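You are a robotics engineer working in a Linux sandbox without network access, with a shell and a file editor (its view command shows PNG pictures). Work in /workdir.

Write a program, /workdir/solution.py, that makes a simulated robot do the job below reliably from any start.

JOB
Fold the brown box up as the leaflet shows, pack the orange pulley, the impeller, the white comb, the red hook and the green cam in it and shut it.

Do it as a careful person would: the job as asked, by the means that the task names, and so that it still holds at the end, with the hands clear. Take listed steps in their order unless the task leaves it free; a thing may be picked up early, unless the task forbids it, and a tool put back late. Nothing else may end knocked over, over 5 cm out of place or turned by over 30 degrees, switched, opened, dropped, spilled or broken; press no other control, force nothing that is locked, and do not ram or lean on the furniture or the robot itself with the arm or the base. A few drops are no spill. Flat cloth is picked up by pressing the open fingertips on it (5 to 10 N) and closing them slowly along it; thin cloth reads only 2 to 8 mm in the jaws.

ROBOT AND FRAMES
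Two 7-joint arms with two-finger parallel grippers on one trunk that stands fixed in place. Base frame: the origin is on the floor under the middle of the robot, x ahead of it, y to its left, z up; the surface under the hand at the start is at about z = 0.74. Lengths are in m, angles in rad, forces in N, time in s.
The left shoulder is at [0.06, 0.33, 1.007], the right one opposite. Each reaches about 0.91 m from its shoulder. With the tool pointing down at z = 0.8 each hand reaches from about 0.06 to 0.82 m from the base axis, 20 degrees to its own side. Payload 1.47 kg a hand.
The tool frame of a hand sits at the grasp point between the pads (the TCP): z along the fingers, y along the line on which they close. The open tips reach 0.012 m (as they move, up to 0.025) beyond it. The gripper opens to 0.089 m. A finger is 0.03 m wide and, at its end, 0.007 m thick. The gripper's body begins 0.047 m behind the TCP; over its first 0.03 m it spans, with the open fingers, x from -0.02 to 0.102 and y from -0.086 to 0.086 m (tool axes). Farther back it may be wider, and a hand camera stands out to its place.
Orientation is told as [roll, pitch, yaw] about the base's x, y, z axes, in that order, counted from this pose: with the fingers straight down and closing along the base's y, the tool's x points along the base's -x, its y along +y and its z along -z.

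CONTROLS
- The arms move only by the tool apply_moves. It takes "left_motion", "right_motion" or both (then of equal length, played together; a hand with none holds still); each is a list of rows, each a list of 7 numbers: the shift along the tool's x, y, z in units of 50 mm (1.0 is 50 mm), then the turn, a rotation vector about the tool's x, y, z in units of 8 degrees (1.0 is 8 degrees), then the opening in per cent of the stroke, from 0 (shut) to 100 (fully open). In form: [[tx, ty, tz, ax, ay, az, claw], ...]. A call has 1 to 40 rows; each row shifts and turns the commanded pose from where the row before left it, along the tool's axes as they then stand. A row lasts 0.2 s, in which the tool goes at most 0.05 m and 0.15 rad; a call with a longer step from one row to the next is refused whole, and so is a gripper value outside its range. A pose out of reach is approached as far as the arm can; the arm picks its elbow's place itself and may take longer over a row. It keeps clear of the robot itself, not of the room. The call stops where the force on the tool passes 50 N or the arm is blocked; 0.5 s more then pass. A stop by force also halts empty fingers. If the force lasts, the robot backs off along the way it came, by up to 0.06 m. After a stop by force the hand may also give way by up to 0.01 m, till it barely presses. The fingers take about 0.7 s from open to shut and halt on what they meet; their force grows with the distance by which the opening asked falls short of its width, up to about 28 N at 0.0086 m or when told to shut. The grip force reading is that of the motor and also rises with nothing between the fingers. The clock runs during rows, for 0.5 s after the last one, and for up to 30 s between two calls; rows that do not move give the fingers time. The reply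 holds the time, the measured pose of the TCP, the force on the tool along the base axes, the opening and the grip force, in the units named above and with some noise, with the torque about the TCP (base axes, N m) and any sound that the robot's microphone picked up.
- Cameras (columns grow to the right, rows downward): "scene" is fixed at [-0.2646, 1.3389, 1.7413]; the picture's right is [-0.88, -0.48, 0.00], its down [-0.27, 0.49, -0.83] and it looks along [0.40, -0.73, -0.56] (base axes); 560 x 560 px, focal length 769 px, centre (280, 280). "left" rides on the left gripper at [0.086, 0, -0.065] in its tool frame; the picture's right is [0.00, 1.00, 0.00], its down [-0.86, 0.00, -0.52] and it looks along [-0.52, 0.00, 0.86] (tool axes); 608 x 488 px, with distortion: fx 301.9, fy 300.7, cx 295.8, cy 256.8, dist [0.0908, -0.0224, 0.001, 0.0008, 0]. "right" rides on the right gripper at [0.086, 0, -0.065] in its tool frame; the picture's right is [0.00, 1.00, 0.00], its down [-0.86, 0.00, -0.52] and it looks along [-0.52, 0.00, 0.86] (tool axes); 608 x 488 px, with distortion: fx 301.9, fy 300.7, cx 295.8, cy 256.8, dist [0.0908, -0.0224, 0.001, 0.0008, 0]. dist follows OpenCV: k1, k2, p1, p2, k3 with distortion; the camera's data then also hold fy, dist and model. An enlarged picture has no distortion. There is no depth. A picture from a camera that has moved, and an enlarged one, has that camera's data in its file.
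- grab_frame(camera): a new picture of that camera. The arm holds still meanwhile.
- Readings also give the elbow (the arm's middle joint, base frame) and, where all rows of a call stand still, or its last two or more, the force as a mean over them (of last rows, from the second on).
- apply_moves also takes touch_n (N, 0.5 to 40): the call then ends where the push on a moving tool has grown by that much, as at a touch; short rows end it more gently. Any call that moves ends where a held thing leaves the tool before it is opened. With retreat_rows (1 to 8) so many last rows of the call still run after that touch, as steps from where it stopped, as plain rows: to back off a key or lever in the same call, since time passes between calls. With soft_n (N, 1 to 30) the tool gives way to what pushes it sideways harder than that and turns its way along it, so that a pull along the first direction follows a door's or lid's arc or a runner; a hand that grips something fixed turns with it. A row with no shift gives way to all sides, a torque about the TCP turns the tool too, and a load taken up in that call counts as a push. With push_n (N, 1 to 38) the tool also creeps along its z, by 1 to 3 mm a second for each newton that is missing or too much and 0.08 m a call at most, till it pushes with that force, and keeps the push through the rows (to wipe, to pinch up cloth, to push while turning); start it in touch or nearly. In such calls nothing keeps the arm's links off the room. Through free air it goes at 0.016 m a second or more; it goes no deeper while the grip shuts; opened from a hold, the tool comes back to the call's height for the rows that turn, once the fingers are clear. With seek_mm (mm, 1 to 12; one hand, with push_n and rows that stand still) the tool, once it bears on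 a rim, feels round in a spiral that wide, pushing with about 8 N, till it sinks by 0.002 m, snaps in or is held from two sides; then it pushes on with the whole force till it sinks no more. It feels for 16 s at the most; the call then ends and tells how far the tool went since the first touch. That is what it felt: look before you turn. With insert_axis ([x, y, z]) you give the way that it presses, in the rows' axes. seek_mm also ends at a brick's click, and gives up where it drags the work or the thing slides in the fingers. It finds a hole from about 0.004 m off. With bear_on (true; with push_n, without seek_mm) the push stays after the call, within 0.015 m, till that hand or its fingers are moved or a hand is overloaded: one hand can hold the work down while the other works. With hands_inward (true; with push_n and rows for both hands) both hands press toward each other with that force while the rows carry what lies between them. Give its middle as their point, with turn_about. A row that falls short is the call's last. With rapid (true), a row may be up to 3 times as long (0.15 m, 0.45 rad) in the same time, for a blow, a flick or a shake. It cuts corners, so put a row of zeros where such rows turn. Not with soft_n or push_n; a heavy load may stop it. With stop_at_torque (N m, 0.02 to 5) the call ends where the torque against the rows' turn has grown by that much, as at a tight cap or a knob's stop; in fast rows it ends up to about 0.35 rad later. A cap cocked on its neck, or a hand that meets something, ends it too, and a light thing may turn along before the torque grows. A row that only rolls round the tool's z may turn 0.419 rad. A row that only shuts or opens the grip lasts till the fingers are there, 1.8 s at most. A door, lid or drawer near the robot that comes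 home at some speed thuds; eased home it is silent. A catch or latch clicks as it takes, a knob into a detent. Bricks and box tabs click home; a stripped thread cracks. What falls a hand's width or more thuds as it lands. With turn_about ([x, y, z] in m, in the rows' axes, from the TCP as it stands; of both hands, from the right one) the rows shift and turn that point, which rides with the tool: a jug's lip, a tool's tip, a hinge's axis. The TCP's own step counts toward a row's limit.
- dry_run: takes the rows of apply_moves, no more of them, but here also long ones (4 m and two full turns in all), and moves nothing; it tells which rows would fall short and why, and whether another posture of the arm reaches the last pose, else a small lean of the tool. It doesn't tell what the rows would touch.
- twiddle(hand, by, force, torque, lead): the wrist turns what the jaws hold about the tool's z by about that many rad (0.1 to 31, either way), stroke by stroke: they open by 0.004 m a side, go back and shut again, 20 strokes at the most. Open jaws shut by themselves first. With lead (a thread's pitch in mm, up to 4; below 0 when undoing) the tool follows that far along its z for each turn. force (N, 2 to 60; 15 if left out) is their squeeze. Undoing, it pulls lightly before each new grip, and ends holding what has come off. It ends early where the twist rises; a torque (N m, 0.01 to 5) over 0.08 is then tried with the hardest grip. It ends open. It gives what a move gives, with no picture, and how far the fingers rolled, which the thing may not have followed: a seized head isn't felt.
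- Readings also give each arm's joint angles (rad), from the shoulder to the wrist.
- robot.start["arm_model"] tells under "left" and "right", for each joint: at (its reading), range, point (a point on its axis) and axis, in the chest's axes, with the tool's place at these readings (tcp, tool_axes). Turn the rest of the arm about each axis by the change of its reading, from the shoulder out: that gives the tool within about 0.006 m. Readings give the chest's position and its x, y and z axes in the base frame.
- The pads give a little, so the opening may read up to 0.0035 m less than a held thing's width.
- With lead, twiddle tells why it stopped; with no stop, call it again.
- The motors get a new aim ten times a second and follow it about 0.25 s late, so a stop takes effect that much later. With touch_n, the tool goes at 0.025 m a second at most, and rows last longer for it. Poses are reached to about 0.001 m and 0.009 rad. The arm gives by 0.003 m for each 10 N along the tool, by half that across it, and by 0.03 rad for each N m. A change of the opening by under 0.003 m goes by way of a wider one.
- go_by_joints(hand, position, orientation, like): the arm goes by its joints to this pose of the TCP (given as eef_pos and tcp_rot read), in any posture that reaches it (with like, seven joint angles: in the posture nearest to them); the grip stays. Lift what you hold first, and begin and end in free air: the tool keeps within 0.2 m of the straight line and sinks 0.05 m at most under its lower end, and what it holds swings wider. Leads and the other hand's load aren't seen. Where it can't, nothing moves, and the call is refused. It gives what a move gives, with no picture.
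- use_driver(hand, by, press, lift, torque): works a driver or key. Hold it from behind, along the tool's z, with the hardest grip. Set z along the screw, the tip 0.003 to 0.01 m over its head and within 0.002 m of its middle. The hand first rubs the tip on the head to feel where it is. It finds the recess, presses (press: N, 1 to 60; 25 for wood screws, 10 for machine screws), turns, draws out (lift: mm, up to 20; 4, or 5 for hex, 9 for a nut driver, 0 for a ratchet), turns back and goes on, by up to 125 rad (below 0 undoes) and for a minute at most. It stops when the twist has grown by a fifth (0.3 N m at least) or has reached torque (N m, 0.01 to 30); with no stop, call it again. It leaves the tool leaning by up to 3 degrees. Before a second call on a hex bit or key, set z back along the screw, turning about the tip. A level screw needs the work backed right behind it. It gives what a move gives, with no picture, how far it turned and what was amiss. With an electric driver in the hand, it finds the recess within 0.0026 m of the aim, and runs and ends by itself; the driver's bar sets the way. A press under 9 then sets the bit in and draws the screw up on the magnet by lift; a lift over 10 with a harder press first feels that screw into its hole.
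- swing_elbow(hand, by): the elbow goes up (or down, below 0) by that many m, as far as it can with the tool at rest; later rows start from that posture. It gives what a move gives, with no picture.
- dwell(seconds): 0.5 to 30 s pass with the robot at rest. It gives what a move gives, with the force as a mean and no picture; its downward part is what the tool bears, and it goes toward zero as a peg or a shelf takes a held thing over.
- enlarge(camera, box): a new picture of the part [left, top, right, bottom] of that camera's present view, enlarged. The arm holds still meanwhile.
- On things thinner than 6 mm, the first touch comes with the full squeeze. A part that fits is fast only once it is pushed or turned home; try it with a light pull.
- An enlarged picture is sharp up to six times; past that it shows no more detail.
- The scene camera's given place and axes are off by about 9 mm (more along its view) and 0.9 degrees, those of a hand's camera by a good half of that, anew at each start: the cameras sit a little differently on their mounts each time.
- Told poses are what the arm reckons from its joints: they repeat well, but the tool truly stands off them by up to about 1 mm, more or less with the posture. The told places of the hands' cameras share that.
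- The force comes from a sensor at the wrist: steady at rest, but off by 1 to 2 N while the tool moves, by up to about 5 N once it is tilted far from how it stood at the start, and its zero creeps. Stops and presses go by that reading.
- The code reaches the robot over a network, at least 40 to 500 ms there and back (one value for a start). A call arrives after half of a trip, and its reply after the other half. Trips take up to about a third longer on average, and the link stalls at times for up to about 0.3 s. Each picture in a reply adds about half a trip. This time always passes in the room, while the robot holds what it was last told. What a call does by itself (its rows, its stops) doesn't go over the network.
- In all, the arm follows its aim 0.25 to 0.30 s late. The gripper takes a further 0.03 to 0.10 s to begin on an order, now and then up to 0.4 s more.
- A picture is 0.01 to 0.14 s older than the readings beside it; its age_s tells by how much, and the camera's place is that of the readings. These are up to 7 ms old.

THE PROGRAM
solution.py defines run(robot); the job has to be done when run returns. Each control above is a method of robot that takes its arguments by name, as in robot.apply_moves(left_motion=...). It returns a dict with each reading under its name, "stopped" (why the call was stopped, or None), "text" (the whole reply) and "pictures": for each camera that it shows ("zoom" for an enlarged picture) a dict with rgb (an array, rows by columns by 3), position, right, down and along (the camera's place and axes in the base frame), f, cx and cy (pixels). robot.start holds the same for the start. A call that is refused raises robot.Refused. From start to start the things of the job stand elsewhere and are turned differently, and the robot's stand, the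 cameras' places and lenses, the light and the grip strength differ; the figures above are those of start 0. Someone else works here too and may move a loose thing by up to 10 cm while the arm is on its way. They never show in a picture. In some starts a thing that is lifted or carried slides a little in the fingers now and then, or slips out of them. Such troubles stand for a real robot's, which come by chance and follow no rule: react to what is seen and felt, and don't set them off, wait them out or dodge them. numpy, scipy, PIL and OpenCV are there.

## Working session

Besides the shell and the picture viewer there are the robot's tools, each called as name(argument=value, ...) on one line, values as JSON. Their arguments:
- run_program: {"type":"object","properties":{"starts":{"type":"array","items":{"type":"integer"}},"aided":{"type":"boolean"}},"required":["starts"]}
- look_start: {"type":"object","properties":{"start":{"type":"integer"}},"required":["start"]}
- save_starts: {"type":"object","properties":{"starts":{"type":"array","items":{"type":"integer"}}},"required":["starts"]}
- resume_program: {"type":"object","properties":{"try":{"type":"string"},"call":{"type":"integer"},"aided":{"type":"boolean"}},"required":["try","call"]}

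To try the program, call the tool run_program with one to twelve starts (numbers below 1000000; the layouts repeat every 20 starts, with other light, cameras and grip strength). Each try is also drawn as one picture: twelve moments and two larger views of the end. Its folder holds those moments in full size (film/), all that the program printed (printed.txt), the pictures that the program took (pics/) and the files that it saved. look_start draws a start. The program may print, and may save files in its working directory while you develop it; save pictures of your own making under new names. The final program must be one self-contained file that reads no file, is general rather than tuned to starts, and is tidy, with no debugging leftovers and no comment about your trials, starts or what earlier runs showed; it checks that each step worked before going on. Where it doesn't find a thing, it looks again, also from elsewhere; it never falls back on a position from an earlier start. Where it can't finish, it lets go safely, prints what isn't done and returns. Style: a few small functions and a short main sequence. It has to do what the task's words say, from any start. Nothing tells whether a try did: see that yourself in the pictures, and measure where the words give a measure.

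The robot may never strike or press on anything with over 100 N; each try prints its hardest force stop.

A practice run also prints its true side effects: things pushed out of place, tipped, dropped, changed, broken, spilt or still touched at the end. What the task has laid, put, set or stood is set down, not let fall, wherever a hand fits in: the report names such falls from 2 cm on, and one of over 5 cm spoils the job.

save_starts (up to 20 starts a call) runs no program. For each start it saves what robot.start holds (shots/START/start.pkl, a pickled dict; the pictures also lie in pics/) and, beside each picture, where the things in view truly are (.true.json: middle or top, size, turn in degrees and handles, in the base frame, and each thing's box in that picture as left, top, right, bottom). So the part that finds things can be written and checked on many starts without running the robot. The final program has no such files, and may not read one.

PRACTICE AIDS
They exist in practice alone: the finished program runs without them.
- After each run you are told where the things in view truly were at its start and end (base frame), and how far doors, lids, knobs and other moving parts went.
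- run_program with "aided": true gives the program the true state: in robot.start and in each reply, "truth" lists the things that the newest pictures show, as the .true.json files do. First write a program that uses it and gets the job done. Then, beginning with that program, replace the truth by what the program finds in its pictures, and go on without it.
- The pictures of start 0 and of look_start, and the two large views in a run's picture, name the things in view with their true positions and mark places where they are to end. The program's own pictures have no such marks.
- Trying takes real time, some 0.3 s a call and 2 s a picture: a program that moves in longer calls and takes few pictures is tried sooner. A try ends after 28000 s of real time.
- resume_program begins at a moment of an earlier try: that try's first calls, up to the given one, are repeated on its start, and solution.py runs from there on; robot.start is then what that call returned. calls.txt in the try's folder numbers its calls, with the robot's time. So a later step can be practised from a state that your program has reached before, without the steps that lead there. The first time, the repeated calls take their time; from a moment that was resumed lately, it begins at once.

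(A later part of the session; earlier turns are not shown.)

```bash
cd /workdir && sed -n 205,246p runs/075_start108/calls.txt | cut -c1-200; cat mont.py | head -30; python3 mont.py pics/c.png 3 560 runs/075_start108/pics/265_left.png runs/075_start108/pics/272_right.png runs/075_start108/pics/284_left.png runs/075_start108/pics/291_right.png runs/075_start108/pics/306_left.png runs/075_start108/pics/404_left.png
```

```text
205 558.4 s apply_moves
206 567.2 s apply_moves
207 570.9 s apply_moves
208 572.6 s apply_moves
209 575.3 s apply_moves
210 576.7 s apply_moves
211 581.5 s go_by_joints
212 583.0 s go_by_joints
213 584.8 s apply_moves
214 585.0 s grab_frame
215 586.3 s apply_moves
216 589.0 s go_by_joints
217 595.4 s go_by_joints
218 600.2 s apply_moves
219 601.7 s apply_moves
220 604.1 s go_by_joints
221 605.7 s go_by_joints
222 607.5 s apply_moves
223 607.6 s grab_frame
224 609.0 s apply_moves
225 611.2 s go_by_joints
226 612.5 s go_by_joints
227 614.0 s apply_moves
228 619.5 s go_by_joints
229 619.7 s grab_frame
230 621.3 s go_by_joints
231 623.1 s apply_moves
232 624.8 s apply_moves
233 626.7 s apply_moves
234 628.9 s apply_moves
235 632.9 s apply_moves
236 636.6 s apply_moves
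237 638.4 s apply_moves
238 639.9 s go_by_joints
239 641.2 s go_by_joints
240 642.9 s apply_moves
241 643.1 s grab_frame
242 645.3 s apply_moves
243 646.8 s go_by_joints
244 648.1 s go_by_joints
245 649.6 s apply_moves
246 651.5 s go_by_joints
import sys,glob
from PIL import Image, ImageDraw
import os
# usage: mont.py out cols size files...
out,cols,size=sys.argv[1],int(sys.argv[2]),int(sys.argv[3]); fs=sys.argv[4:]
ims=[Image.open(f).convert('RGB') for f in fs]
ims=[im.resize((size,int(size*im.height/im.width)),Image.LANCZOS) for im in ims]
h=max(i.height for i in ims); rows=-(-len(ims)//cols)
W=Image.new('RGB',(cols*size,rows*h))
for i,im in enumerate(ims):
    ImageDraw.Draw(im).text((3,3),os.path.basename(fs[i]),fill=(255,255,0)); W.paste(im,((i%cols)*size,(i//cols)*h))
W.save(out)
```

View /workdir/pics/c.png

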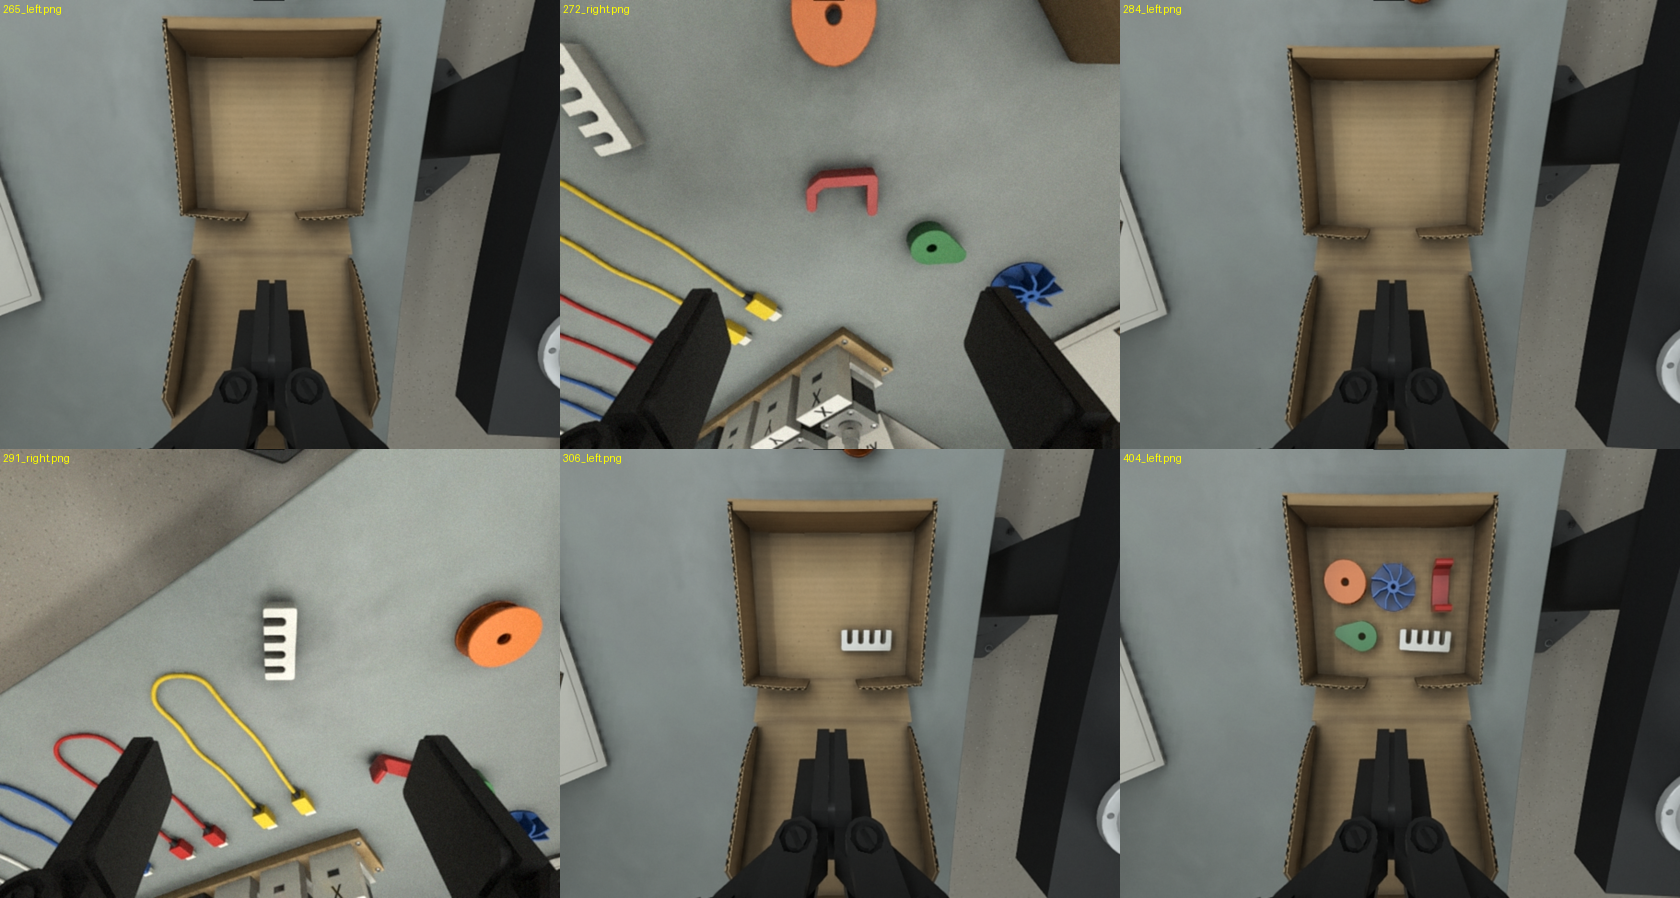

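```bash
cd /workdir && python3 mont.py pics/c.png 3 560 runs/075_start108/pics/313_right.png runs/075_start108/pics/335_right.png runs/075_start108/pics/357_right.png runs/075_start108/pics/384_right.png runs/075_start108/pics/378_left.png runs/075_start108/pics/424_left.png; cat dev_solution.py; cat dev.py | head -120; cat build.py
```

```text
import sys; sys.path.insert(0,'/workdir')
from dev import *
def run(robot):
    arms,box=setup(robot); print('DONE' if play(arms,box) else 'FAILED')
import sys,json,pickle,inspect,time,traceback,os
import core,vision,steps
from steps import *
np.set_printoptions(precision=1,suppress=True,linewidth=200)
f=lambda v,n=0:'('+' '.join(f'{x:.{n}f}' for x in v)+')'
short=lambda n:''.join(w[0] for w in n.split()[2:])
class Spy:
    """wraps the robot: counts calls, logs"""
    def __init__(s,r,base=0): s.r=r; s.start=r.start; s.Refused=r.Refused; s.n=base; s.truth={}
    def __getattr__(s,k):
        def call(**a):
            r=getattr(s.r,k)(**a); s.n+=1
            if k=='grab_frame': s.truth={t['name']:t for t in r.get('truth',[])}
            return r
        return call
LOG=open('log.txt','w')
def log(*a,show=False):
    print(*a,file=LOG,flush=True)
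    if show: print(*a)
class Dev(Arms):
    verbose=False; joints=True
    def move(s,hold=0,options=None,**ways):
        ok=False
        try: super().move(hold,options,**ways); ok=True
        finally:
            fr=[x for x in inspect.stack(0)[1:] if x.function not in('move','travel','touch')][0]; r=s.reply; o=f"#{s.robot.n}[{r['t']}] {fr.function}:{fr.lineno}"
            for h in ways: o+=f" {h[0].upper()}{f(s.tip(h),1)} e{f((s.pose(h)[0]-s.aim[h].tcp)@s.frame)} F{f(s.force(h))}"+(f" w{s.width(h):.1f}" if s.width(h)>0.2 else '')+(' J'+f(np.degrees(r[h+'_joint angles'])) if s.joints else '')
            extra=[l for l in r['text'].split('\n') if l and not l.startswith(('stops so far','left_','right_','chest','t:','left joints','right joints'))]
            log(o,*[e[:200] for e in extra],show=s.verbose or (not ok and not options))
    def fly(s,hand,stop):
        try: super().fly(hand,stop)
        finally:
            r=s.reply; extra=[l for l in r['text'].split('\n') if l and not l.startswith(('stops so far','left_','right_','chest','t:','left joints','right joints'))]
            log(f"#{s.robot.n}[{r['t']}] fly {hand[0].upper()}{f(s.tip(hand))} e{f(s.pose(hand)[0]-stop.tcp)} J{f(np.degrees(r[hand+'_joint angles']))}",*[e[:200] for e in extra],show=s.verbose or bool(extra))
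    def peek(s,tag='',cam='left'):
        s.robot.grab_frame(camera=cam); log('   PEEK',tag,s.truth(),show=True)
    def truth(s):
        T=s.robot.truth; b=T.get('brown box')
        return (f(s.to_box(np.array(b['centre'])*1000))+f" {b['yaw']:.0f} {b['tilt']} " if b else '')+' '.join(short(n)+str(round(t['now'])) for n,t in sorted(T.items()) if 'now' in t and abs(t['now'])>1.4)
class DevBox(Box):
    def believe(s,pose,folds,share):
        ok=super().believe(pose,folds,share); nm=lambda k:k if isinstance(k,str) else k[0]+''.join('-+'[i>0] for i in k[1:])
        log(f'   FIT #{s.arms.robot.n} {share:.2f}',pose,' '.join(f'{nm(k)}{folds[k]:.0f}' for k in s.loose),'| true',s.arms.truth(),show=s.show)
        return ok
    loose=(); show=False
    def track(s,view,loose): s.loose=list(loose); return super().track(view,loose)
    def note_parts(s,view):
        seen=super().note_parts(view); T=s.arms.robot.truth
        log(f'   PARTS #{s.arms.robot.n}',*[n.split()[-1]+'m%.0f'%s.parts[n][0]+(f(np.r_[s.parts[n][1:3]-1000*np.array(T[n]['centre'][:2]),(s.parts[n][3]-T[n]['yaw']+45)%90-45]) if n in T else f(s.parts[n][1:])) for n in seen])
        return seen
def setup(robot,src=None,k=None):
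    """src: run folder to take the state before step k from"""
    if src:
        st=pickle.load(open(f'/workdir/runs/{src}/state{k}.pkl','rb')); robot.start['arm_model']=st['model']
        arms=Dev(Spy(robot,st['n'])); box=DevBox(arms); box.__dict__.update(st['box']); arms.zero=st['zero']; arms.set_frame(*box.pose)
    else: arms=Dev(Spy(robot)); box=DevBox(arms)
    return arms,box
def dev_attempt(arms,action):
    try: return action()
    except (Snag,arms.robot.Refused) as e:
        log(f'SNAG #{arms.robot.n}',e,[f'{x.name}:{x.lineno}' for x in traceback.extract_tb(e.__traceback__) if x.name not in('<lambda>','move','dev_attempt')],show=True); let_go(arms)
steps.attempt=dev_attempt
def play(arms,box,first=0,last=99):
    for k,(name,action,check,*a) in enumerate(steps.STEPS):
        if not first<=k<=last: continue
        pickle.dump(dict(model=arms.model,n=arms.robot.n,zero=arms.zero,box={q:v for q,v in box.__dict__.items() if q!='arms'}),open(f'state{k}.pkl','wb'))
        if k==1: log('TABLE',f(box.table))
        log(f'STEP {k} #{arms.robot.n} t{arms.reply["t"]:.0f} {name}')
        def checked(*a):
            ok=check(*a)
            if not ok: log('CHECK FAILED',k,name,f'#{arms.robot.n}',box.packed if k==11 else arms.truth(),show=True)
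            return ok
        if not dev_attempt(arms,lambda: achieve(arms,box,action,checked,*a)): return False
    return True
"""builds final.py from core, vision, steps"""
import re
heads,bodies=[],[]
for n in ('core','vision','steps'):
    lines=open(f'/workdir/{n}.py').read().split('\n'); i=0
    while lines[i].startswith(('import ','from ')):
        if not lines[i].endswith('import *'): heads.append(lines[i])
        i+=1
    bodies.append('\n'.join(lines[i:]).strip('\n'))
std=[h for h in heads if h.split()[1] in('re','collections','contextlib','itertools')]; oth=[h for h in heads if h not in std]
key=lambda h:(h.startswith('from'),h)
doc=open('/workdir/doc.txt').read()
open('/workdir/final.py','w').write(doc+'\n'.join(sorted(std,key=key))+'\n\n'+'\n'.join(sorted(oth,key=key))+'\n\n'+'\n\n\n'.join(bodies)+'\n')
```

View /workdir/pics/c.png

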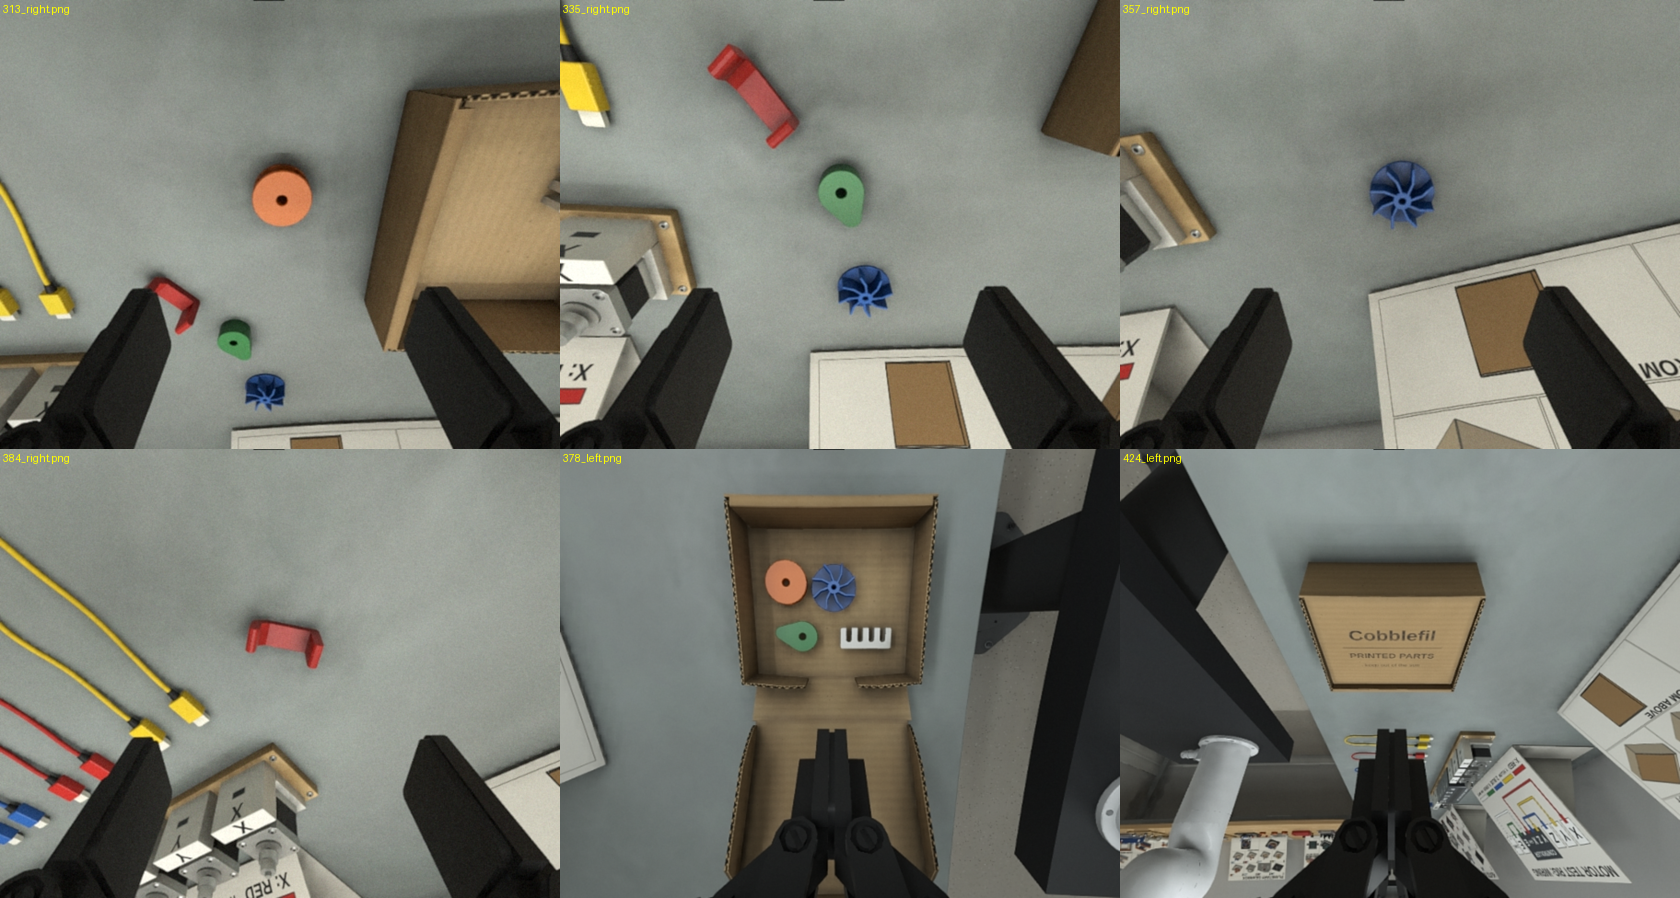

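run_program(starts=[201,203,204,205,211,213,215,217,441,523,665,777])

```text
start 201: the program ran to its end; ended at 795 s after 351 calls; force stops 0; side effects: none; picture: runs/076_start201/film.png
truly, at the start (base frame, m): brown box middle [0.345, 0.199, 0.741], turned 8.0 degrees; orange pulley middle [0.404, -0.043, 0.748], turned -136.0 degrees; brown box inside top [0.345, 0.201, 0.743], turned 8.0 degrees; impeller middle [0.588, -0.104, 0.748], turned -6.0 degrees; white comb middle [0.282, -0.175, 0.748], turned -176.0 degrees; red hook middle [0.35, -0.123, 0.748], turned 75.0 degrees; green cam middle [0.511, -0.055, 0.748], turned 49.0 degrees; brown box right side middle [0.457, 0.215, 0.741], turned to -0.0 degrees (shut 90.0, open 0.0); yellow plug middle [0.434, -0.226, 0.745], turned -90.0 degrees; brown box right front ear middle [0.472, 0.109, 0.741], turned to -0.0 degrees (shut 90.0, open 0.0); brown box front wall middle [0.36, 0.092, 0.741], turned to -0.0 degrees (shut 90.0, open 0.0); yellow plug middle [0.434, -0.274, 0.745], turned -90.0 degrees; brown box wall top middle [0.365, 0.062, 0.741], turned to -0.0 degrees (shut 90.0, open 0.0); brown box inner wall middle [0.369, 0.033, 0.741], turned to -0.0 degrees (shut 90.0, open 0.0); yellow lead middle [0.324, -0.25, 0.743]; brown box right back ear middle [0.442, 0.322, 0.741], turned to 0.0 degrees (shut 90.0, open 0.0)
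truly, at the end (base frame, m): brown box middle [0.378, 0.115, 0.741], turned 0.0 degrees; brown box back wall middle [0.377, 0.198, 0.768], turned to 88.7 degrees (shut 90.0, open 0.0); brown box wall top middle [0.378, 0.037, 0.795], turned to 82.7 degrees (shut 90.0, open 0.0); brown box lid middle [0.378, 0.122, 0.791], turned to 93.8 degrees (shut 90.0, open 0.0); brown box front wall middle [0.378, 0.033, 0.768], turned to 89.5 degrees (shut 90.0, open 0.0); brown box inner wall middle [0.378, 0.041, 0.769], turned to 96.5 degrees (shut 90.0, open 0.0); brown box left lid wing middle [0.298, 0.119, 0.771], turned to 96.1 degrees (shut 90.0, open 0.0); brown box right lid wing middle [0.458, 0.119, 0.771], turned to 94.4 degrees (shut 90.0, open 0.0); brown box left side middle [0.291, 0.115, 0.768], turned to 89.6 degrees (shut 90.0, open 0.0); brown box right side middle [0.465, 0.116, 0.768], turned to 89.6 degrees (shut 90.0, open 0.0); yellow plug middle [0.434, -0.226, 0.745], turned -90.0 degrees; yellow lead middle [0.324, -0.25, 0.743]; yellow plug middle [0.434, -0.274, 0.745], turned -90.0 degrees; red lead middle [0.325, -0.365, 0.743]; box leaflet middle [0.746, 0.146, 0.873], turned -96.0 degrees
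truly, parts that move: brown box right side turns from 90 (shut) to 0 (open) degrees: -0 at the start, -0 to 143.1 on the way, 89.6 at the end; brown box right front ear turns from 90 (shut) to 0 (open) degrees: -0 at the start, -18.7 to 150.8 on the way, 89.6 at the end; brown box front wall turns from 90 (shut) to 0 (open) degrees: -0 at the start, -0 to 91.5 on the way, 89.5 at the end; brown box wall top turns from 90 (shut) to 0 (open) degrees: -0 at the start, -0.3 to 97.3 on the way, 82.7 at the end; brown box inner wall turns from 90 (shut) to 0 (open) degrees: -0 at the start, -0 to 107.3 on the way, 96.5 at the end; brown box right back ear turns from 90 (shut) to 0 (open) degrees: 0 at the start, -18.6 to 150.8 on the way, 89.5 at the end; brown box back wall turns from 90 (shut) to 0 (open) degrees: -0 at the start, -1.3 to 91.1 on the way, 88.7 at the end; brown box right lid wing turns from 90 (shut) to 0 (open) degrees: 0 at the start, 0 to 163 on the way, 94.4 at the end
The box is folded, packed and shut.

start 203: the program ran to its end; ended at 867 s after 354 calls; force stops 0; side effects: none; picture: runs/076_start203/film.png
truly, at the start (base frame, m): brown box middle [0.453, 0.187, 0.741], turned -35.0 degrees; orange pulley middle [0.31, -0.036, 0.748], turned 169.0 degrees; brown box inside top [0.454, 0.189, 0.743], turned -35.0 degrees; impeller middle [0.592, -0.048, 0.748], turned -154.0 degrees; white comb middle [0.404, -0.088, 0.748], turned -32.0 degrees; red hook middle [0.522, -0.156, 0.748], turned -174.0 degrees; green cam middle [0.616, 0.067, 0.748], turned 45.0 degrees; brown box back wall middle [0.514, 0.276, 0.741], turned to -0.0 degrees (shut 90.0, open 0.0); brown box left back ear middle [0.421, 0.34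, 0.741], turned to 0.0 degrees (shut 90.0, open 0.0); brown box left side middle [0.36, 0.251, 0.741], turned to -0.0 degrees (shut 90.0, open 0.0); brown box lid middle [0.573, 0.361, 0.741], turned to 0.0 degrees (shut 90.0, open 0.0); yellow plug middle [0.484, -0.226, 0.745], turned -90.0 degrees; brown box left lid wing middle [0.49, 0.422, 0.741], turned to 0.0 degrees (shut 90.0, open 0.0); yellow lead middle [0.374, -0.25, 0.743]; yellow plug middle [0.484, -0.274, 0.745], turned -90.0 degrees; brown box right back ear middle [0.607, 0.212, 0.741], turned to 0.0 degrees (shut 90.0, open 0.0)
truly, at the end (base frame, m): brown box back wall middle [0.409, 0.171, 0.768], turned to 89.5 degrees (shut 90.0, open 0.0); brown box wall top middle [0.408, 0.01, 0.795], turned to 82.7 degrees (shut 90.0, open 0.0); brown box lid middle [0.408, 0.094, 0.791], turned to 92.9 degrees (shut 90.0, open 0.0); brown box front wall middle [0.408, 0.007, 0.768], turned to 89.5 degrees (shut 90.0, open 0.0); brown box inner wall middle [0.408, 0.014, 0.769], turned to 96.4 degrees (shut 90.0, open 0.0); brown box left lid wing middle [0.328, 0.092, 0.771], turned to 96.4 degrees (shut 90.0, open 0.0); brown box right lid wing middle [0.488, 0.091, 0.771], turned to 95.8 degrees (shut 90.0, open 0.0); yellow plug middle [0.484, -0.226, 0.745], turned -90.0 degrees; yellow lead middle [0.374, -0.25, 0.743]; brown box left side middle [0.321, 0.089, 0.768], turned to 89.5 degrees (shut 90.0, open 0.0); brown box right side middle [0.495, 0.088, 0.768], turned to 89.5 degrees (shut 90.0, open 0.0); yellow plug middle [0.484, -0.274, 0.745], turned -90.0 degrees; red plug middle [0.484, -0.341, 0.745], turned -90.0 degrees; red lead middle [0.375, -0.365, 0.743]; box leaflet middle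 [0.797, 0.164, 0.873], turned -92.0 degrees
truly, parts that move: brown box back wall turns from 90 (shut) to 0 (open) degrees: -0 at the start, -1.2 to 91 on the way, 89.5 at the end; brown box left back ear turns from 90 (shut) to 0 (open) degrees: 0 at the start, -27.9 to 155.6 on the way, 89.6 at the end; brown box left side turns from 90 (shut) to 0 (open) degrees: -0 at the start, -0 to 146.4 on the way, 89.5 at the end; brown box lid turns from 90 (shut) to 0 (open) degrees: 0 at the start, -0.2 to 92.9 on the way, 92.9 at the end; brown box left lid wing turns from 90 (shut) to 0 (open) degrees: 0 at the start, 0 to 166.5 on the way, 96.4 at the end; brown box right back ear turns from 90 (shut) to 0 (open) degrees: 0 at the start, -25.2 to 152.5 on the way, 89.6 at the end; brown box right side turns from 90 (shut) to 0 (open) degrees: -0 at the start, -0 to 145.5 on the way, 89.5 at the end; brown box front wall turns from 90 (shut) to 0 (open) degrees: -0 at the start, -0 to 91.6 on the way, 89.5 at the end
The box is folded, packed and shut.

start 204: the program ran to its end; ended at 829 s after 352 calls; force stops 0; side effects: none; picture: runs/076_start204/film.png
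truly, at the start (base frame, m): brown box middle [0.388, 0.153, 0.741], turned -24.0 degrees; orange pulley middle [0.287, -0.236, 0.748], turned 78.0 degrees; brown box inside top [0.389, 0.155, 0.743], turned -24.0 degrees; impeller middle [0.541, -0.004, 0.748], turned -26.0 degrees; white comb middle [0.275, -0.16, 0.748], turned -78.0 degrees; red hook middle [0.582, 0.122, 0.748], turned 131.0 degrees; green cam middle [0.356, -0.126, 0.748], turned 105.0 degrees; brown box right lid wing middle [0.569, 0.308, 0.741], turned to 0.0 degrees (shut 90.0, open 0.0); brown box lid middle [0.474, 0.346, 0.741], turned to 0.0 degrees (shut 90.0, open 0.0); brown box right back ear middle [0.535, 0.206, 0.741], turned to 0.0 degrees (shut 90.0, open 0.0); yellow plug middle [0.434, -0.276, 0.745], turned -90.0 degrees; brown box lid flap middle [0.514, 0.436, 0.741], turned to 0.0 degrees (shut 90.0, open 0.0); brown box back wall middle [0.432, 0.252, 0.741], turned to -0.0 degrees (shut 90.0, open 0.0); yellow plug middle [0.434, -0.324, 0.745], turned -90.0 degrees; yellow lead middle [0.324, -0.3, 0.743]; brown box right front ear middle [0.448, 0.009, 0.741], turned to -0.0 degrees (shut 90.0, open 0.0)
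truly, at the end (base frame, m): brown box back wall middle [0.376, 0.138, 0.768], turned to 89.9 degrees (shut 90.0, open 0.0); brown box wall top middle [0.377, -0.022, 0.795], turned to 83.4 degrees (shut 90.0, open 0.0); brown box lid middle [0.377, 0.062, 0.791], turned to 92.6 degrees (shut 90.0, open 0.0); brown box front wall middle [0.377, -0.025, 0.768], turned to 89.5 degrees (shut 90.0, open 0.0); brown box inner wall middle [0.377, -0.018, 0.769], turned to 95.8 degrees (shut 90.0, open 0.0); brown box left lid wing middle [0.297, 0.059, 0.771], turned to 94.9 degrees (shut 90.0, open 0.0); brown box right lid wing middle [0.457, 0.059, 0.771], turned to 94.7 degrees (shut 90.0, open 0.0); yellow plug middle [0.434, -0.276, 0.745], turned -90.0 degrees; brown box left side middle [0.29, 0.056, 0.768], turned to 89.5 degrees (shut 90.0, open 0.0); brown box right side middle [0.464, 0.057, 0.768], turned to 89.5 degrees (shut 90.0, open 0.0); yellow lead middle [0.324, -0.3, 0.743]; yellow plug middle [0.434, -0.324, 0.745], turned -90.0 degrees; red plug middle [0.434, -0.391, 0.745], turned -90.0 degrees; red lead middle [0.325, -0.415, 0.743]; box leaflet middle [0.745, 0.069, 0.873], turned -88.0 degrees
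truly, parts that move: brown box right lid wing turns from 90 (shut) to 0 (open) degrees: 0 at the start, 0 to 163.6 on the way, 94.7 at the end; brown box lid turns from 90 (shut) to 0 (open) degrees: 0 at the start, -0.1 to 92.6 on the way, 92.6 at the end; brown box right back ear turns from 90 (shut) to 0 (open) degrees: 0 at the start, -25.2 to 152.6 on the way, 89.6 at the end; brown box lid flap turns from 90 (shut) to 0 (open) degrees: 0 at the start, 0 to 110.5 on the way, 87.6 at the end; brown box back wall turns from 90 (shut) to 0 (open) degrees: -0 at the start, -1 to 90.7 on the way, 89.9 at the end; brown box right front ear turns from 90 (shut) to 0 (open) degrees: -0 at the start, -25.3 to 151.4 on the way, 89.6 at the end; brown box left lid wing turns from 90 (shut) to 0 (open) degrees: 0 at the start, 0 to 163.9 on the way, 94.9 at the end; brown box right side turns from 90 (shut) to 0 (open) degrees: -0 at the start, -0 to 145.5 on the way, 89.5 at the end
The box is folded, packed and shut.

start 205: the program ran to its end; ended at 850 s after 353 calls; force stops 0; side effects: none; picture: runs/076_start205/film.png
truly, at the start (base frame, m): brown box middle [0.384, 0.047, 0.741], turned 15.0 degrees; orange pulley middle [0.296, -0.266, 0.748], turned 58.0 degrees; brown box inside top [0.383, 0.049, 0.743], turned 15.0 degrees; impeller middle [0.511, -0.22, 0.748], turned -35.0 degrees; white comb middle [0.424, -0.206, 0.748], turned -9.0 degrees; red hook middle [0.627, -0.237, 0.748], turned 1.0 degrees; green cam middle [0.597, -0.087, 0.748], turned 41.0 degrees; yellow plug middle [0.484, -0.374, 0.745], turned -90.0 degrees; yellow plug middle [0.484, -0.326, 0.745], turned -90.0 degrees; red plug middle [0.484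, -0.441, 0.745], turned -90.0 degrees; yellow lead middle [0.374, -0.35, 0.743]; red plug middle [0.484, -0.489, 0.745], turned -90.0 degrees; red lead middle [0.375, -0.465, 0.743]; brown box right side middle [0.493, 0.076, 0.741], turned to -0.0 degrees (shut 90.0, open 0.0); brown box right back ear middle [0.465, 0.18, 0.741], turned to 0.0 degrees (shut 90.0, open 0.0); brown box back wall middle [0.356, 0.152, 0.741], turned to -0.0 degrees (shut 90.0, open 0.0)
truly, at the end (base frame, m): brown box back wall middle [0.405, 0.137, 0.768], turned to 89.1 degrees (shut 90.0, open 0.0); brown box wall top middle [0.405, -0.024, 0.795], turned to 82.7 degrees (shut 90.0, open 0.0); brown box lid middle [0.405, 0.061, 0.791], turned to 93.4 degrees (shut 90.0, open 0.0); brown box front wall middle [0.405, -0.027, 0.768], turned to 89.5 degrees (shut 90.0, open 0.0); brown box inner wall middle [0.405, -0.02, 0.769], turned to 96.5 degrees (shut 90.0, open 0.0); brown box lid flap middle [0.405, -0.016, 0.766], turned to 86.7 degrees (shut 90.0, open 0.0); brown box left lid wing middle [0.325, 0.058, 0.771], turned to 95.5 degrees (shut 90.0, open 0.0); brown box right lid wing middle [0.485, 0.058, 0.771], turned to 94.8 degrees (shut 90.0, open 0.0); brown box left side middle [0.318, 0.055, 0.768], turned to 89.6 degrees (shut 90.0, open 0.0); brown box right side middle [0.492, 0.054, 0.768], turned to 89.6 degrees (shut 90.0, open 0.0); yellow plug middle [0.484, -0.326, 0.745], turned -90.0 degrees; yellow lead middle [0.374, -0.35, 0.743]; yellow plug middle [0.484, -0.374, 0.745], turned -90.0 degrees; red plug middle [0.484, -0.441, 0.745], turned -90.0 degrees; red lead middle [0.375, -0.465, 0.743]; red plug middle [0.484, -0.489, 0.745], turned -90.0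 degrees
truly, parts that move: brown box right side turns from 90 (shut) to 0 (open) degrees: -0 at the start, -0 to 144.3 on the way, 89.6 at the end; brown box right back ear turns from 90 (shut) to 0 (open) degrees: 0 at the start, -22 to 155 on the way, 89.6 at the end; brown box back wall turns from 90 (shut) to 0 (open) degrees: -0 at the start, -0.7 to 90.9 on the way, 89.1 at the end; brown box right front ear turns from 90 (shut) to 0 (open) degrees: -0 at the start, -22 to 154 on the way, 89.6 at the end; brown box inner wall turns from 90 (shut) to 0 (open) degrees: -0 at the start, -0 to 109.7 on the way, 96.5 at the end; brown box wall top turns from 90 (shut) to 0 (open) degrees: -0 at the start, -0.3 to 97.3 on the way, 82.7 at the end; brown box front wall turns from 90 (shut) to 0 (open) degrees: -0 at the start, -0 to 91.1 on the way, 89.5 at the end; brown box left front ear turns from 90 (shut) to 0 (open) degrees: -0 at the start, -23 to 153.1 on the way, 89.6 at the end
The box is folded, packed and shut.

start 211: the program ran to its end; ended at 885 s after 350 calls; force stops 0; side effects: none; picture: runs/076_start211/film.png
truly, at the start (base frame, m): brown box middle [0.378, 0.123, 0.741], turned 18.0 degrees; orange pulley middle [0.272, -0.216, 0.748], turned 7.0 degrees; brown box inside top [0.377, 0.125, 0.743], turned 18.0 degrees; impeller middle [0.281, -0.107, 0.748], turned 86.0 degrees; white comb middle [0.341, -0.178, 0.748], turned 94.0 degrees; red hook middle [0.46, -0.224, 0.748], turned 79.0 degrees; green cam middle [0.47, -0.122, 0.748], turned 6.0 degrees; brown box right front ear middle [0.518, 0.055, 0.741], turned to -0.0 degrees (shut 90.0, open 0.0); brown box front wall middle [0.411, 0.02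, 0.741], turned to -0.0 degrees (shut 90.0, open 0.0); yellow plug middle [0.434, -0.276, 0.745], turned -90.0 degrees; brown box wall top middle [0.42, -0.008, 0.741], turned to -0.0 degrees (shut 90.0, open 0.0); brown box right side middle [0.486, 0.158, 0.741], turned to -0.0 degrees (shut 90.0, open 0.0); yellow plug middle [0.434, -0.324, 0.745], turned -90.0 degrees; brown box inner wall middle [0.429, -0.036, 0.741], turned to -0.0 degrees (shut 90.0, open 0.0); yellow lead middle [0.324, -0.3, 0.743]; red plug middle [0.434, -0.391, 0.745], turned -90.0 degrees
truly, at the end (base frame, m): brown box back wall middle [0.377, 0.142, 0.768], turned to 88.4 degrees (shut 90.0, open 0.0); brown box wall top middle [0.375, -0.019, 0.795], turned to 82.4 degrees (shut 90.0, open 0.0); brown box lid middle [0.376, 0.066, 0.791], turned to 94.0 degrees (shut 90.0, open 0.0); brown box front wall middle [0.375, -0.023, 0.768], turned to 89.5 degrees (shut 90.0, open 0.0); brown box inner wall middle [0.375, -0.016, 0.769], turned to 96.7 degrees (shut 90.0, open 0.0); brown box lid flap middle [0.375, -0.011, 0.766], turned to 85.9 degrees (shut 90.0, open 0.0); brown box left lid wing middle [0.296, 0.064, 0.771], turned to 96.3 degrees (shut 90.0, open 0.0); brown box right lid wing middle [0.456, 0.063, 0.771], turned to 95.1 degrees (shut 90.0, open 0.0); yellow plug middle [0.435, -0.273, 0.745], turned -91.0 degrees; brown box left side middle [0.289, 0.06, 0.768], turned to 89.6 degrees (shut 90.0, open 0.0); brown box right side middle [0.463, 0.059, 0.768], turned to 89.6 degrees (shut 90.0, open 0.0); yellow lead middle [0.325, -0.298, 0.743]; yellow plug middle [0.434, -0.324, 0.745], turned -90.0 degrees; red plug middle [0.434, -0.391, 0.745], turned -90.0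 degrees; red lead middle [0.325, -0.415, 0.743]; red plug middle [0.434, -0.439, 0.745], turned -90.0 degrees
truly, parts that move: brown box right front ear turns from 90 (shut) to 0 (open) degrees: -0 at the start, -24.8 to 152.5 on the way, 89.6 at the end; brown box front wall turns from 90 (shut) to 0 (open) degrees: -0 at the start, -0 to 91.1 on the way, 89.5 at the end; brown box wall top turns from 90 (shut) to 0 (open) degrees: -0 at the start, -0.3 to 97.5 on the way, 82.4 at the end; brown box right side turns from 90 (shut) to 0 (open) degrees: -0 at the start, -0 to 145.3 on the way, 89.6 at the end; brown box inner wall turns from 90 (shut) to 0 (open) degrees: -0 at the start, -0 to 108 on the way, 96.7 at the end; brown box left front ear turns from 90 (shut) to 0 (open) degrees: -0 at the start, -27.3 to 152.1 on the way, 89.6 at the end; brown box left side turns from 90 (shut) to 0 (open) degrees: -0 at the start, -0 to 146.2 on the way, 89.6 at the end; brown box right back ear turns from 90 (shut) to 0 (open) degrees: 0 at the start, -24.8 to 154 on the way, 89.5 at the end
The box is folded, packed and shut.

start 213: the program ran to its end; ended at 877 s after 358 calls; force stops 0; side effects: none; picture: runs/076_start213/film.png
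truly, at the start (base frame, m): brown box middle [0.464, 0.165, 0.741], turned 27.0 degrees; orange pulley middle [0.598, -0.103, 0.748], turned 83.0 degrees; brown box inside top [0.463, 0.167, 0.743], turned 27.0 degrees; impeller middle [0.382, -0.068, 0.748], turned 102.0 degrees; white comb middle [0.715, 0.048, 0.748], turned 169.0 degrees; red hook middle [0.512, -0.07, 0.748], turned -165.0 degrees; green cam middle [0.431, -0.175, 0.748], turned 177.0 degrees; yellow plug middle [0.534, -0.276, 0.745], turned -90.0 degrees; yellow plug middle [0.534, -0.324, 0.745], turned -90.0 degrees; red plug middle [0.534, -0.391, 0.745], turned -90.0 degrees; yellow lead middle [0.424, -0.3, 0.743]; brown box left side middle [0.363, 0.113, 0.741], turned to -0.0 degrees (shut 90.0, open 0.0); brown box back wall middle [0.414, 0.261, 0.741], turned to -0.0 degrees (shut 90.0, open 0.0); red plug middle [0.534, -0.439, 0.745], turned -90.0 degrees; brown box front wall middle [0.513, 0.069, 0.741], turned to -0.0 degrees (shut 90.0, open 0.0); brown box left back ear middle [0.314, 0.209, 0.741], turned to 0.0 degrees (shut 90.0, open 0.0)
truly, at the end (base frame, m): brown box middle [0.459, 0.168, 0.742], turned 1.0 degrees; orange pulley middle [0.598, -0.103, 0.748], turned 83.0 degrees; brown box inside top [0.459, 0.17, 0.743], turned 1.0 degrees; impeller middle [0.382, -0.068, 0.748], turned 102.0 degrees; white comb middle [0.715, 0.048, 0.748], turned 169.0 degrees; red hook middle [0.51, -0.061, 0.755], turned -121.0 degrees; green cam middle [0.431, -0.175, 0.748], turned 177.0 degrees; brown box right back ear middle [0.518, 0.25, 0.771], turned to 85.0 degrees (shut 90.0, open 0.0); brown box left back ear middle [0.397, 0.247, 0.771], turned to 86.1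 degrees (shut 90.0, open 0.0); brown box inner wall middle [0.461, 0.077, 0.801], turned to 69.9 degrees (shut 90.0, open 0.0); brown box wall top middle [0.462, 0.054, 0.787], turned to 34.3 degrees (shut 90.0, open 0.0); brown box right side middle [0.549, 0.17, 0.768], turned to 83.4 degrees (shut 90.0, open 0.0); brown box left side middle [0.37, 0.166, 0.768], turned to 84.4 degrees (shut 90.0, open 0.0); brown box back wall middle [0.457, 0.277, 0.741], turned to -0.0 degrees (shut 90.0, open 0.0); brown box front wall middle [0.461, 0.07, 0.762], turned to 51.8 degrees (shut 90.0, open 0.0); brown box right front ear middle [0.521, 0.089, 0.771], turned to 84.4 degrees (shut 90.0, open 0.0)
truly, parts that move: brown box left side turns from 90 (shut) to 0 (open) degrees: -0 at the start, -0 to 146.4 on the way, 84.4 at the end; brown box back wall turns from 90 (shut) to 0 (open) degrees: -0 at the start, -1.1 to 0.9 on the way, -0 at the end; brown box front wall turns from 90 (shut) to 0 (open) degrees: -0 at the start, -0 to 91.9 on the way, 51.8 at the end; brown box left back ear turns from 90 (shut) to 0 (open) degrees: 0 at the start, -27.9 to 154.9 on the way, 86.1 at the end; brown box right side turns from 90 (shut) to 0 (open) degrees: -0 at the start, -0 to 144.1 on the way, 83.4 at the end; brown box left front ear turns from 90 (shut) to 0 (open) degrees: -0 at the start, -27.9 to 154.3 on the way, 86.3 at the end; brown box wall top turns from 90 (shut) to 0 (open) degrees: -0 at the start, -0.4 to 61.1 on the way, 34.3 at the end; brown box right back ear turns from 90 (shut) to 0 (open) degrees: 0 at the start, -21.5 to 153.3 on the way, 85 at the end
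Snag: a move was cut short
Not done: fold and lock the front wall; fold the back wall; fold the near wing; fold the far wing; fold the lid's flap; set the tray level; pack the five parts; shut the lid

start 215: the program ran to its end; ended at 900 s after 379 calls; force stops 0; side effects: none; picture: runs/076_start215/film.png
truly, at the start (base frame, m): brown box middle [0.429, 0.127, 0.741], turned 30.0 degrees; orange pulley middle [0.463, -0.165, 0.748], turned 146.0 degrees; brown box inside top [0.428, 0.129, 0.743], turned 30.0 degrees; impeller middle [0.67, -0.076, 0.748], turned -18.0 degrees; white comb middle [0.633, -0.15, 0.748], turned 113.0 degrees; red hook middle [0.38, -0.111, 0.748], turned -6.0 degrees; green cam middle [0.677, 0.068, 0.748], turned -29.0 degrees; yellow lead middle [0.424, -0.3, 0.743]; yellow plug middle [0.534, -0.276, 0.745], turned -90.0 degrees; brown box left front ear middle [0.386, -0.023, 0.741], turned to -0.0 degrees (shut 90.0, open 0.0); brown box inner wall middle [0.514, -0.018, 0.741], turned to -0.0 degrees (shut 90.0, open 0.0); brown box back wall middle [0.374, 0.221, 0.741], turned to -0.0 degrees (shut 90.0, open 0.0); brown box wall top middle [0.499, 0.008, 0.741], turned to -0.0 degrees (shut 90.0, open 0.0); brown box right side middle [0.527, 0.184, 0.741], turned to -0.0 degrees (shut 90.0, open 0.0); yellow plug middle [0.534, -0.324, 0.745], turned -90.0 degrees; brown box right back ear middle [0.472, 0.277, 0.741], turned to 0.0 degrees (shut 90.0, open 0.0)
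truly, at the end (base frame, m): brown box back wall middle [0.457, 0.14, 0.768], turned to 90.0 degrees (shut 90.0, open 0.0); brown box wall top middle [0.459, -0.02, 0.795], turned to 81.0 degrees (shut 90.0, open 0.0); brown box lid middle [0.458, 0.063, 0.791], turned to 92.5 degrees (shut 90.0, open 0.0); brown box front wall middle [0.459, -0.023, 0.768], turned to 89.5 degrees (shut 90.0, open 0.0); brown box inner wall middle [0.459, -0.016, 0.769], turned to 98.1 degrees (shut 90.0, open 0.0); brown box left lid wing middle [0.379, 0.06, 0.771], turned to 97.5 degrees (shut 90.0, open 0.0); brown box right lid wing middle [0.538, 0.062, 0.771], turned to 95.8 degrees (shut 90.0, open 0.0); brown box left side middle [0.371, 0.057, 0.768], turned to 89.5 degrees (shut 90.0, open 0.0); brown box right side middle [0.545, 0.059, 0.768], turned to 89.5 degrees (shut 90.0, open 0.0); yellow plug middle [0.534, -0.276, 0.745], turned -90.0 degrees; yellow lead middle [0.424, -0.3, 0.743]; yellow plug middle [0.534, -0.324, 0.745], turned -90.0 degrees; red plug middle [0.534, -0.391, 0.745], turned -90.0 degrees; red lead middle [0.425, -0.415, 0.743]; red plug middle [0.534, -0.439, 0.745], turned -90.0 degrees; box leaflet middle [0.837, 0.049, 0.873], turned -87.0 degrees
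truly, parts that move: brown box left front ear turns from 90 (shut) to 0 (open) degrees: -0 at the start, -27.4 to 154.1 on the way, 89.6 at the end; brown box inner wall turns from 90 (shut) to 0 (open) degrees: -0 at the start, -0 to 109.2 on the way, 98.1 at the end; brown box back wall turns from 90 (shut) to 0 (open) degrees: -0 at the start, -1 to 91.1 on the way, 90 at the end; brown box wall top turns from 90 (shut) to 0 (open) degrees: -0 at the start, -0.4 to 94.6 on the way, 81 at the end; brown box right side turns from 90 (shut) to 0 (open) degrees: -0 at the start, -0 to 144.6 on the way, 89.5 at the end; brown box right back ear turns from 90 (shut) to 0 (open) degrees: 0 at the start, -22.7 to 151.8 on the way, 89.6 at the end; brown box left side turns from 90 (shut) to 0 (open) degrees: 0 at the start, 0 to 146.2 on the way, 89.5 at the end; brown box front wall turns from 90 (shut) to 0 (open) degrees: -0 at the start, -0 to 91.5 on the way, 89.5 at the end
Snag: the red hook isn't gripped
The box is folded, packed and shut.

start 217: the program ran to its end; ended at 937 s after 358 calls; force stops 0; side effects: none; picture: runs/076_start217/film.png
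truly, at the start (base frame, m): brown box middle [0.333, 0.153, 0.741], turned 7.0 degrees; orange pulley middle [0.263, -0.148, 0.748], turned -100.0 degrees; brown box inside top [0.333, 0.154, 0.743], turned 7.0 degrees; impeller middle [0.36, -0.155, 0.748], turned -105.0 degrees; white comb middle [0.594, -0.063, 0.748], turned 89.0 degrees; red hook middle [0.526, -0.02, 0.748], turned -10.0 degrees; green cam middle [0.589, 0.069, 0.748], turned -61.0 degrees; yellow plug middle [0.434, -0.226, 0.745], turned -90.0 degrees; yellow plug middle [0.434, -0.274, 0.745], turned -90.0 degrees; red plug middle [0.434, -0.341, 0.745], turned -90.0 degrees; red plug middle [0.434, -0.389, 0.745], turned -90.0 degrees; brown box right side middle [0.446, 0.167, 0.741], turned to -0.0 degrees (shut 90.0, open 0.0); yellow lead middle [0.324, -0.25, 0.743]; brown box right front ear middle [0.459, 0.06, 0.741], turned to -0.0 degrees (shut 90.0, open 0.0); brown box front wall middle [0.347, 0.045, 0.741], turned to -0.0 degrees (shut 90.0, open 0.0); brown box right back ear middle [0.432, 0.273, 0.741], turned to 0.0 degrees (shut 90.0, open 0.0)
truly, at the end (base frame, m): brown box back wall middle [0.378, 0.191, 0.768], turned to 89.9 degrees (shut 90.0, open 0.0); brown box wall top middle [0.378, 0.03, 0.795], turned to 82.7 degrees (shut 90.0, open 0.0); brown box lid middle [0.378, 0.114, 0.791], turned to 92.5 degrees (shut 90.0, open 0.0); brown box front wall middle [0.378, 0.027, 0.768], turned to 89.5 degrees (shut 90.0, open 0.0); brown box inner wall middle [0.378, 0.034, 0.769], turned to 96.5 degrees (shut 90.0, open 0.0); brown box lid flap middle [0.378, 0.038, 0.766], turned to 87.6 degrees (shut 90.0, open 0.0); brown box left lid wing middle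 [0.298, 0.112, 0.771], turned to 95.0 degrees (shut 90.0, open 0.0); brown box right lid wing middle [0.458, 0.112, 0.771], turned to 95.5 degrees (shut 90.0, open 0.0); yellow plug middle [0.434, -0.226, 0.745], turned -90.0 degrees; brown box left side middle [0.291, 0.109, 0.768], turned to 89.5 degrees (shut 90.0, open 0.0); brown box right side middle [0.465, 0.109, 0.768], turned to 89.5 degrees (shut 90.0, open 0.0); yellow lead middle [0.324, -0.25, 0.743]; yellow plug middle [0.434, -0.274, 0.745], turned -90.0 degrees; red plug middle [0.434, -0.341, 0.745], turned -90.0 degrees; red lead middle [0.325, -0.365, 0.743]; red plug middle [0.434, -0.389, 0.745], turned -90.0 degrees
truly, parts that move: brown box right side turns from 90 (shut) to 0 (open) degrees: -0 at the start, -0 to 145.8 on the way, 89.5 at the end; brown box right front ear turns from 90 (shut) to 0 (open) degrees: -0 at the start, -26.1 to 151.8 on the way, 89.6 at the end; brown box front wall turns from 90 (shut) to 0 (open) degrees: -0 at the start, -0 to 91.9 on the way, 89.5 at the end; brown box right back ear turns from 90 (shut) to 0 (open) degrees: 0 at the start, -26 to 153.5 on the way, 89.6 at the end; brown box wall top turns from 90 (shut) to 0 (open) degrees: -0 at the start, -0.4 to 98.2 on the way, 82.7 at the end; brown box back wall turns from 90 (shut) to 0 (open) degrees: -0 at the start, -0.7 to 91.1 on the way, 89.9 at the end; brown box inner wall turns from 90 (shut) to 0 (open) degrees: -0 at the start, -0 to 109 on the way, 96.5 at the end; brown box right lid wing turns from 90 (shut) to 0 (open) degrees: 0 at the start, 0 to 164 on the way, 95.5 at the end
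The box is folded, packed and shut.

start 441: the program ran to its end; ended at 818 s after 348 calls; force stops 0; side effects: none; picture: runs/076_start441/film.png
truly, at the start (base frame, m): brown box middle [0.345, 0.199, 0.741], turned 8.0 degrees; orange pulley middle [0.404, -0.043, 0.748], turned -136.0 degrees; brown box inside top [0.345, 0.201, 0.743], turned 8.0 degrees; impeller middle [0.588, -0.104, 0.748], turned -6.0 degrees; white comb middle [0.282, -0.175, 0.748], turned -176.0 degrees; red hook middle [0.35, -0.123, 0.748], turned 75.0 degrees; green cam middle [0.511, -0.055, 0.748], turned 49.0 degrees; brown box right side middle [0.457, 0.215, 0.741], turned to -0.0 degrees (shut 90.0, open 0.0); brown box right back ear middle [0.442, 0.322, 0.741], turned to 0.0 degrees (shut 90.0, open 0.0); brown box right front ear middle [0.472, 0.109, 0.741], turned to -0.0 degrees (shut 90.0, open 0.0); brown box back wall middle [0.33, 0.306, 0.741], turned to -0.0 degrees (shut 90.0, open 0.0); brown box right lid wing middle [0.416, 0.426, 0.741], turned to 0.0 degrees (shut 90.0, open 0.0); brown box front wall middle [0.36, 0.092, 0.741], turned to -0.0 degrees (shut 90.0, open 0.0); brown box wall top middle [0.365, 0.062, 0.741], turned to -0.0 degrees (shut 90.0, open 0.0); box leaflet middle [0.746, 0.146, 0.873], turned -96.0 degrees; brown box lid middle [0.315, 0.408, 0.741], turned to 0.0 degrees (shut 90.0, open 0.0)
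truly, at the end (base frame, m): brown box middle [0.377, 0.119, 0.741], turned 0.0 degrees; brown box inside top [0.377, 0.12, 0.743], turned 0.0 degrees; brown box back wall middle [0.377, 0.201, 0.768], turned to 88.9 degrees (shut 90.0, open 0.0); brown box wall top middle [0.377, 0.04, 0.795], turned to 82.6 degrees (shut 90.0, open 0.0); brown box lid middle [0.377, 0.125, 0.791], turned to 93.5 degrees (shut 90.0, open 0.0); brown box front wall middle [0.377, 0.037, 0.768], turned to 89.5 degrees (shut 90.0, open 0.0); brown box inner wall middle [0.377, 0.044, 0.769], turned to 96.6 degrees (shut 90.0, open 0.0); brown box left lid wing middle [0.297, 0.122, 0.771], turned to 96.9 degrees (shut 90.0, open 0.0); brown box right lid wing middle [0.457, 0.122, 0.771], turned to 94.4 degrees (shut 90.0, open 0.0); brown box left side middle [0.29, 0.118, 0.768], turned to 89.6 degrees (shut 90.0, open 0.0); brown box right side middle [0.464, 0.119, 0.768], turned to 89.6 degrees (shut 90.0, open 0.0); yellow plug middle [0.434, -0.226, 0.745], turned -90.0 degrees; yellow lead middle [0.324, -0.25, 0.743]; yellow plug middle [0.434, -0.274, 0.745], turned -90.0 degrees; red lead middle [0.325, -0.365, 0.743]; box leaflet middle [0.746, 0.146, 0.873], turned -96.0 degrees
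truly, parts that move: brown box right side turns from 90 (shut) to 0 (open) degrees: -0 at the start, -0 to 144.8 on the way, 89.6 at the end; brown box right back ear turns from 90 (shut) to 0 (open) degrees: 0 at the start, -23.4 to 150.7 on the way, 89.5 at the end; brown box right front ear turns from 90 (shut) to 0 (open) degrees: -0 at the start, -23.4 to 152.3 on the way, 89.6 at the end; brown box back wall turns from 90 (shut) to 0 (open) degrees: -0 at the start, -1.2 to 90.9 on the way, 88.9 at the end; brown box right lid wing turns from 90 (shut) to 0 (open) degrees: 0 at the start, 0 to 162.6 on the way, 94.4 at the end; brown box front wall turns from 90 (shut) to 0 (open) degrees: -0 at the start, -0 to 91.8 on the way, 89.5 at the end; brown box wall top turns from 90 (shut) to 0 (open) degrees: -0 at the start, -0.3 to 98.2 on the way, 82.6 at the end; brown box lid turns from 90 (shut) to 0 (open) degrees: 0 at the start, -0.1 to 93.5 on the way, 93.5 at the end
The box is folded, packed and shut.

start 523: the program ran to its end; ended at 902 s after 371 calls; force stops 0; side effects: none; picture: runs/076_start523/film.png
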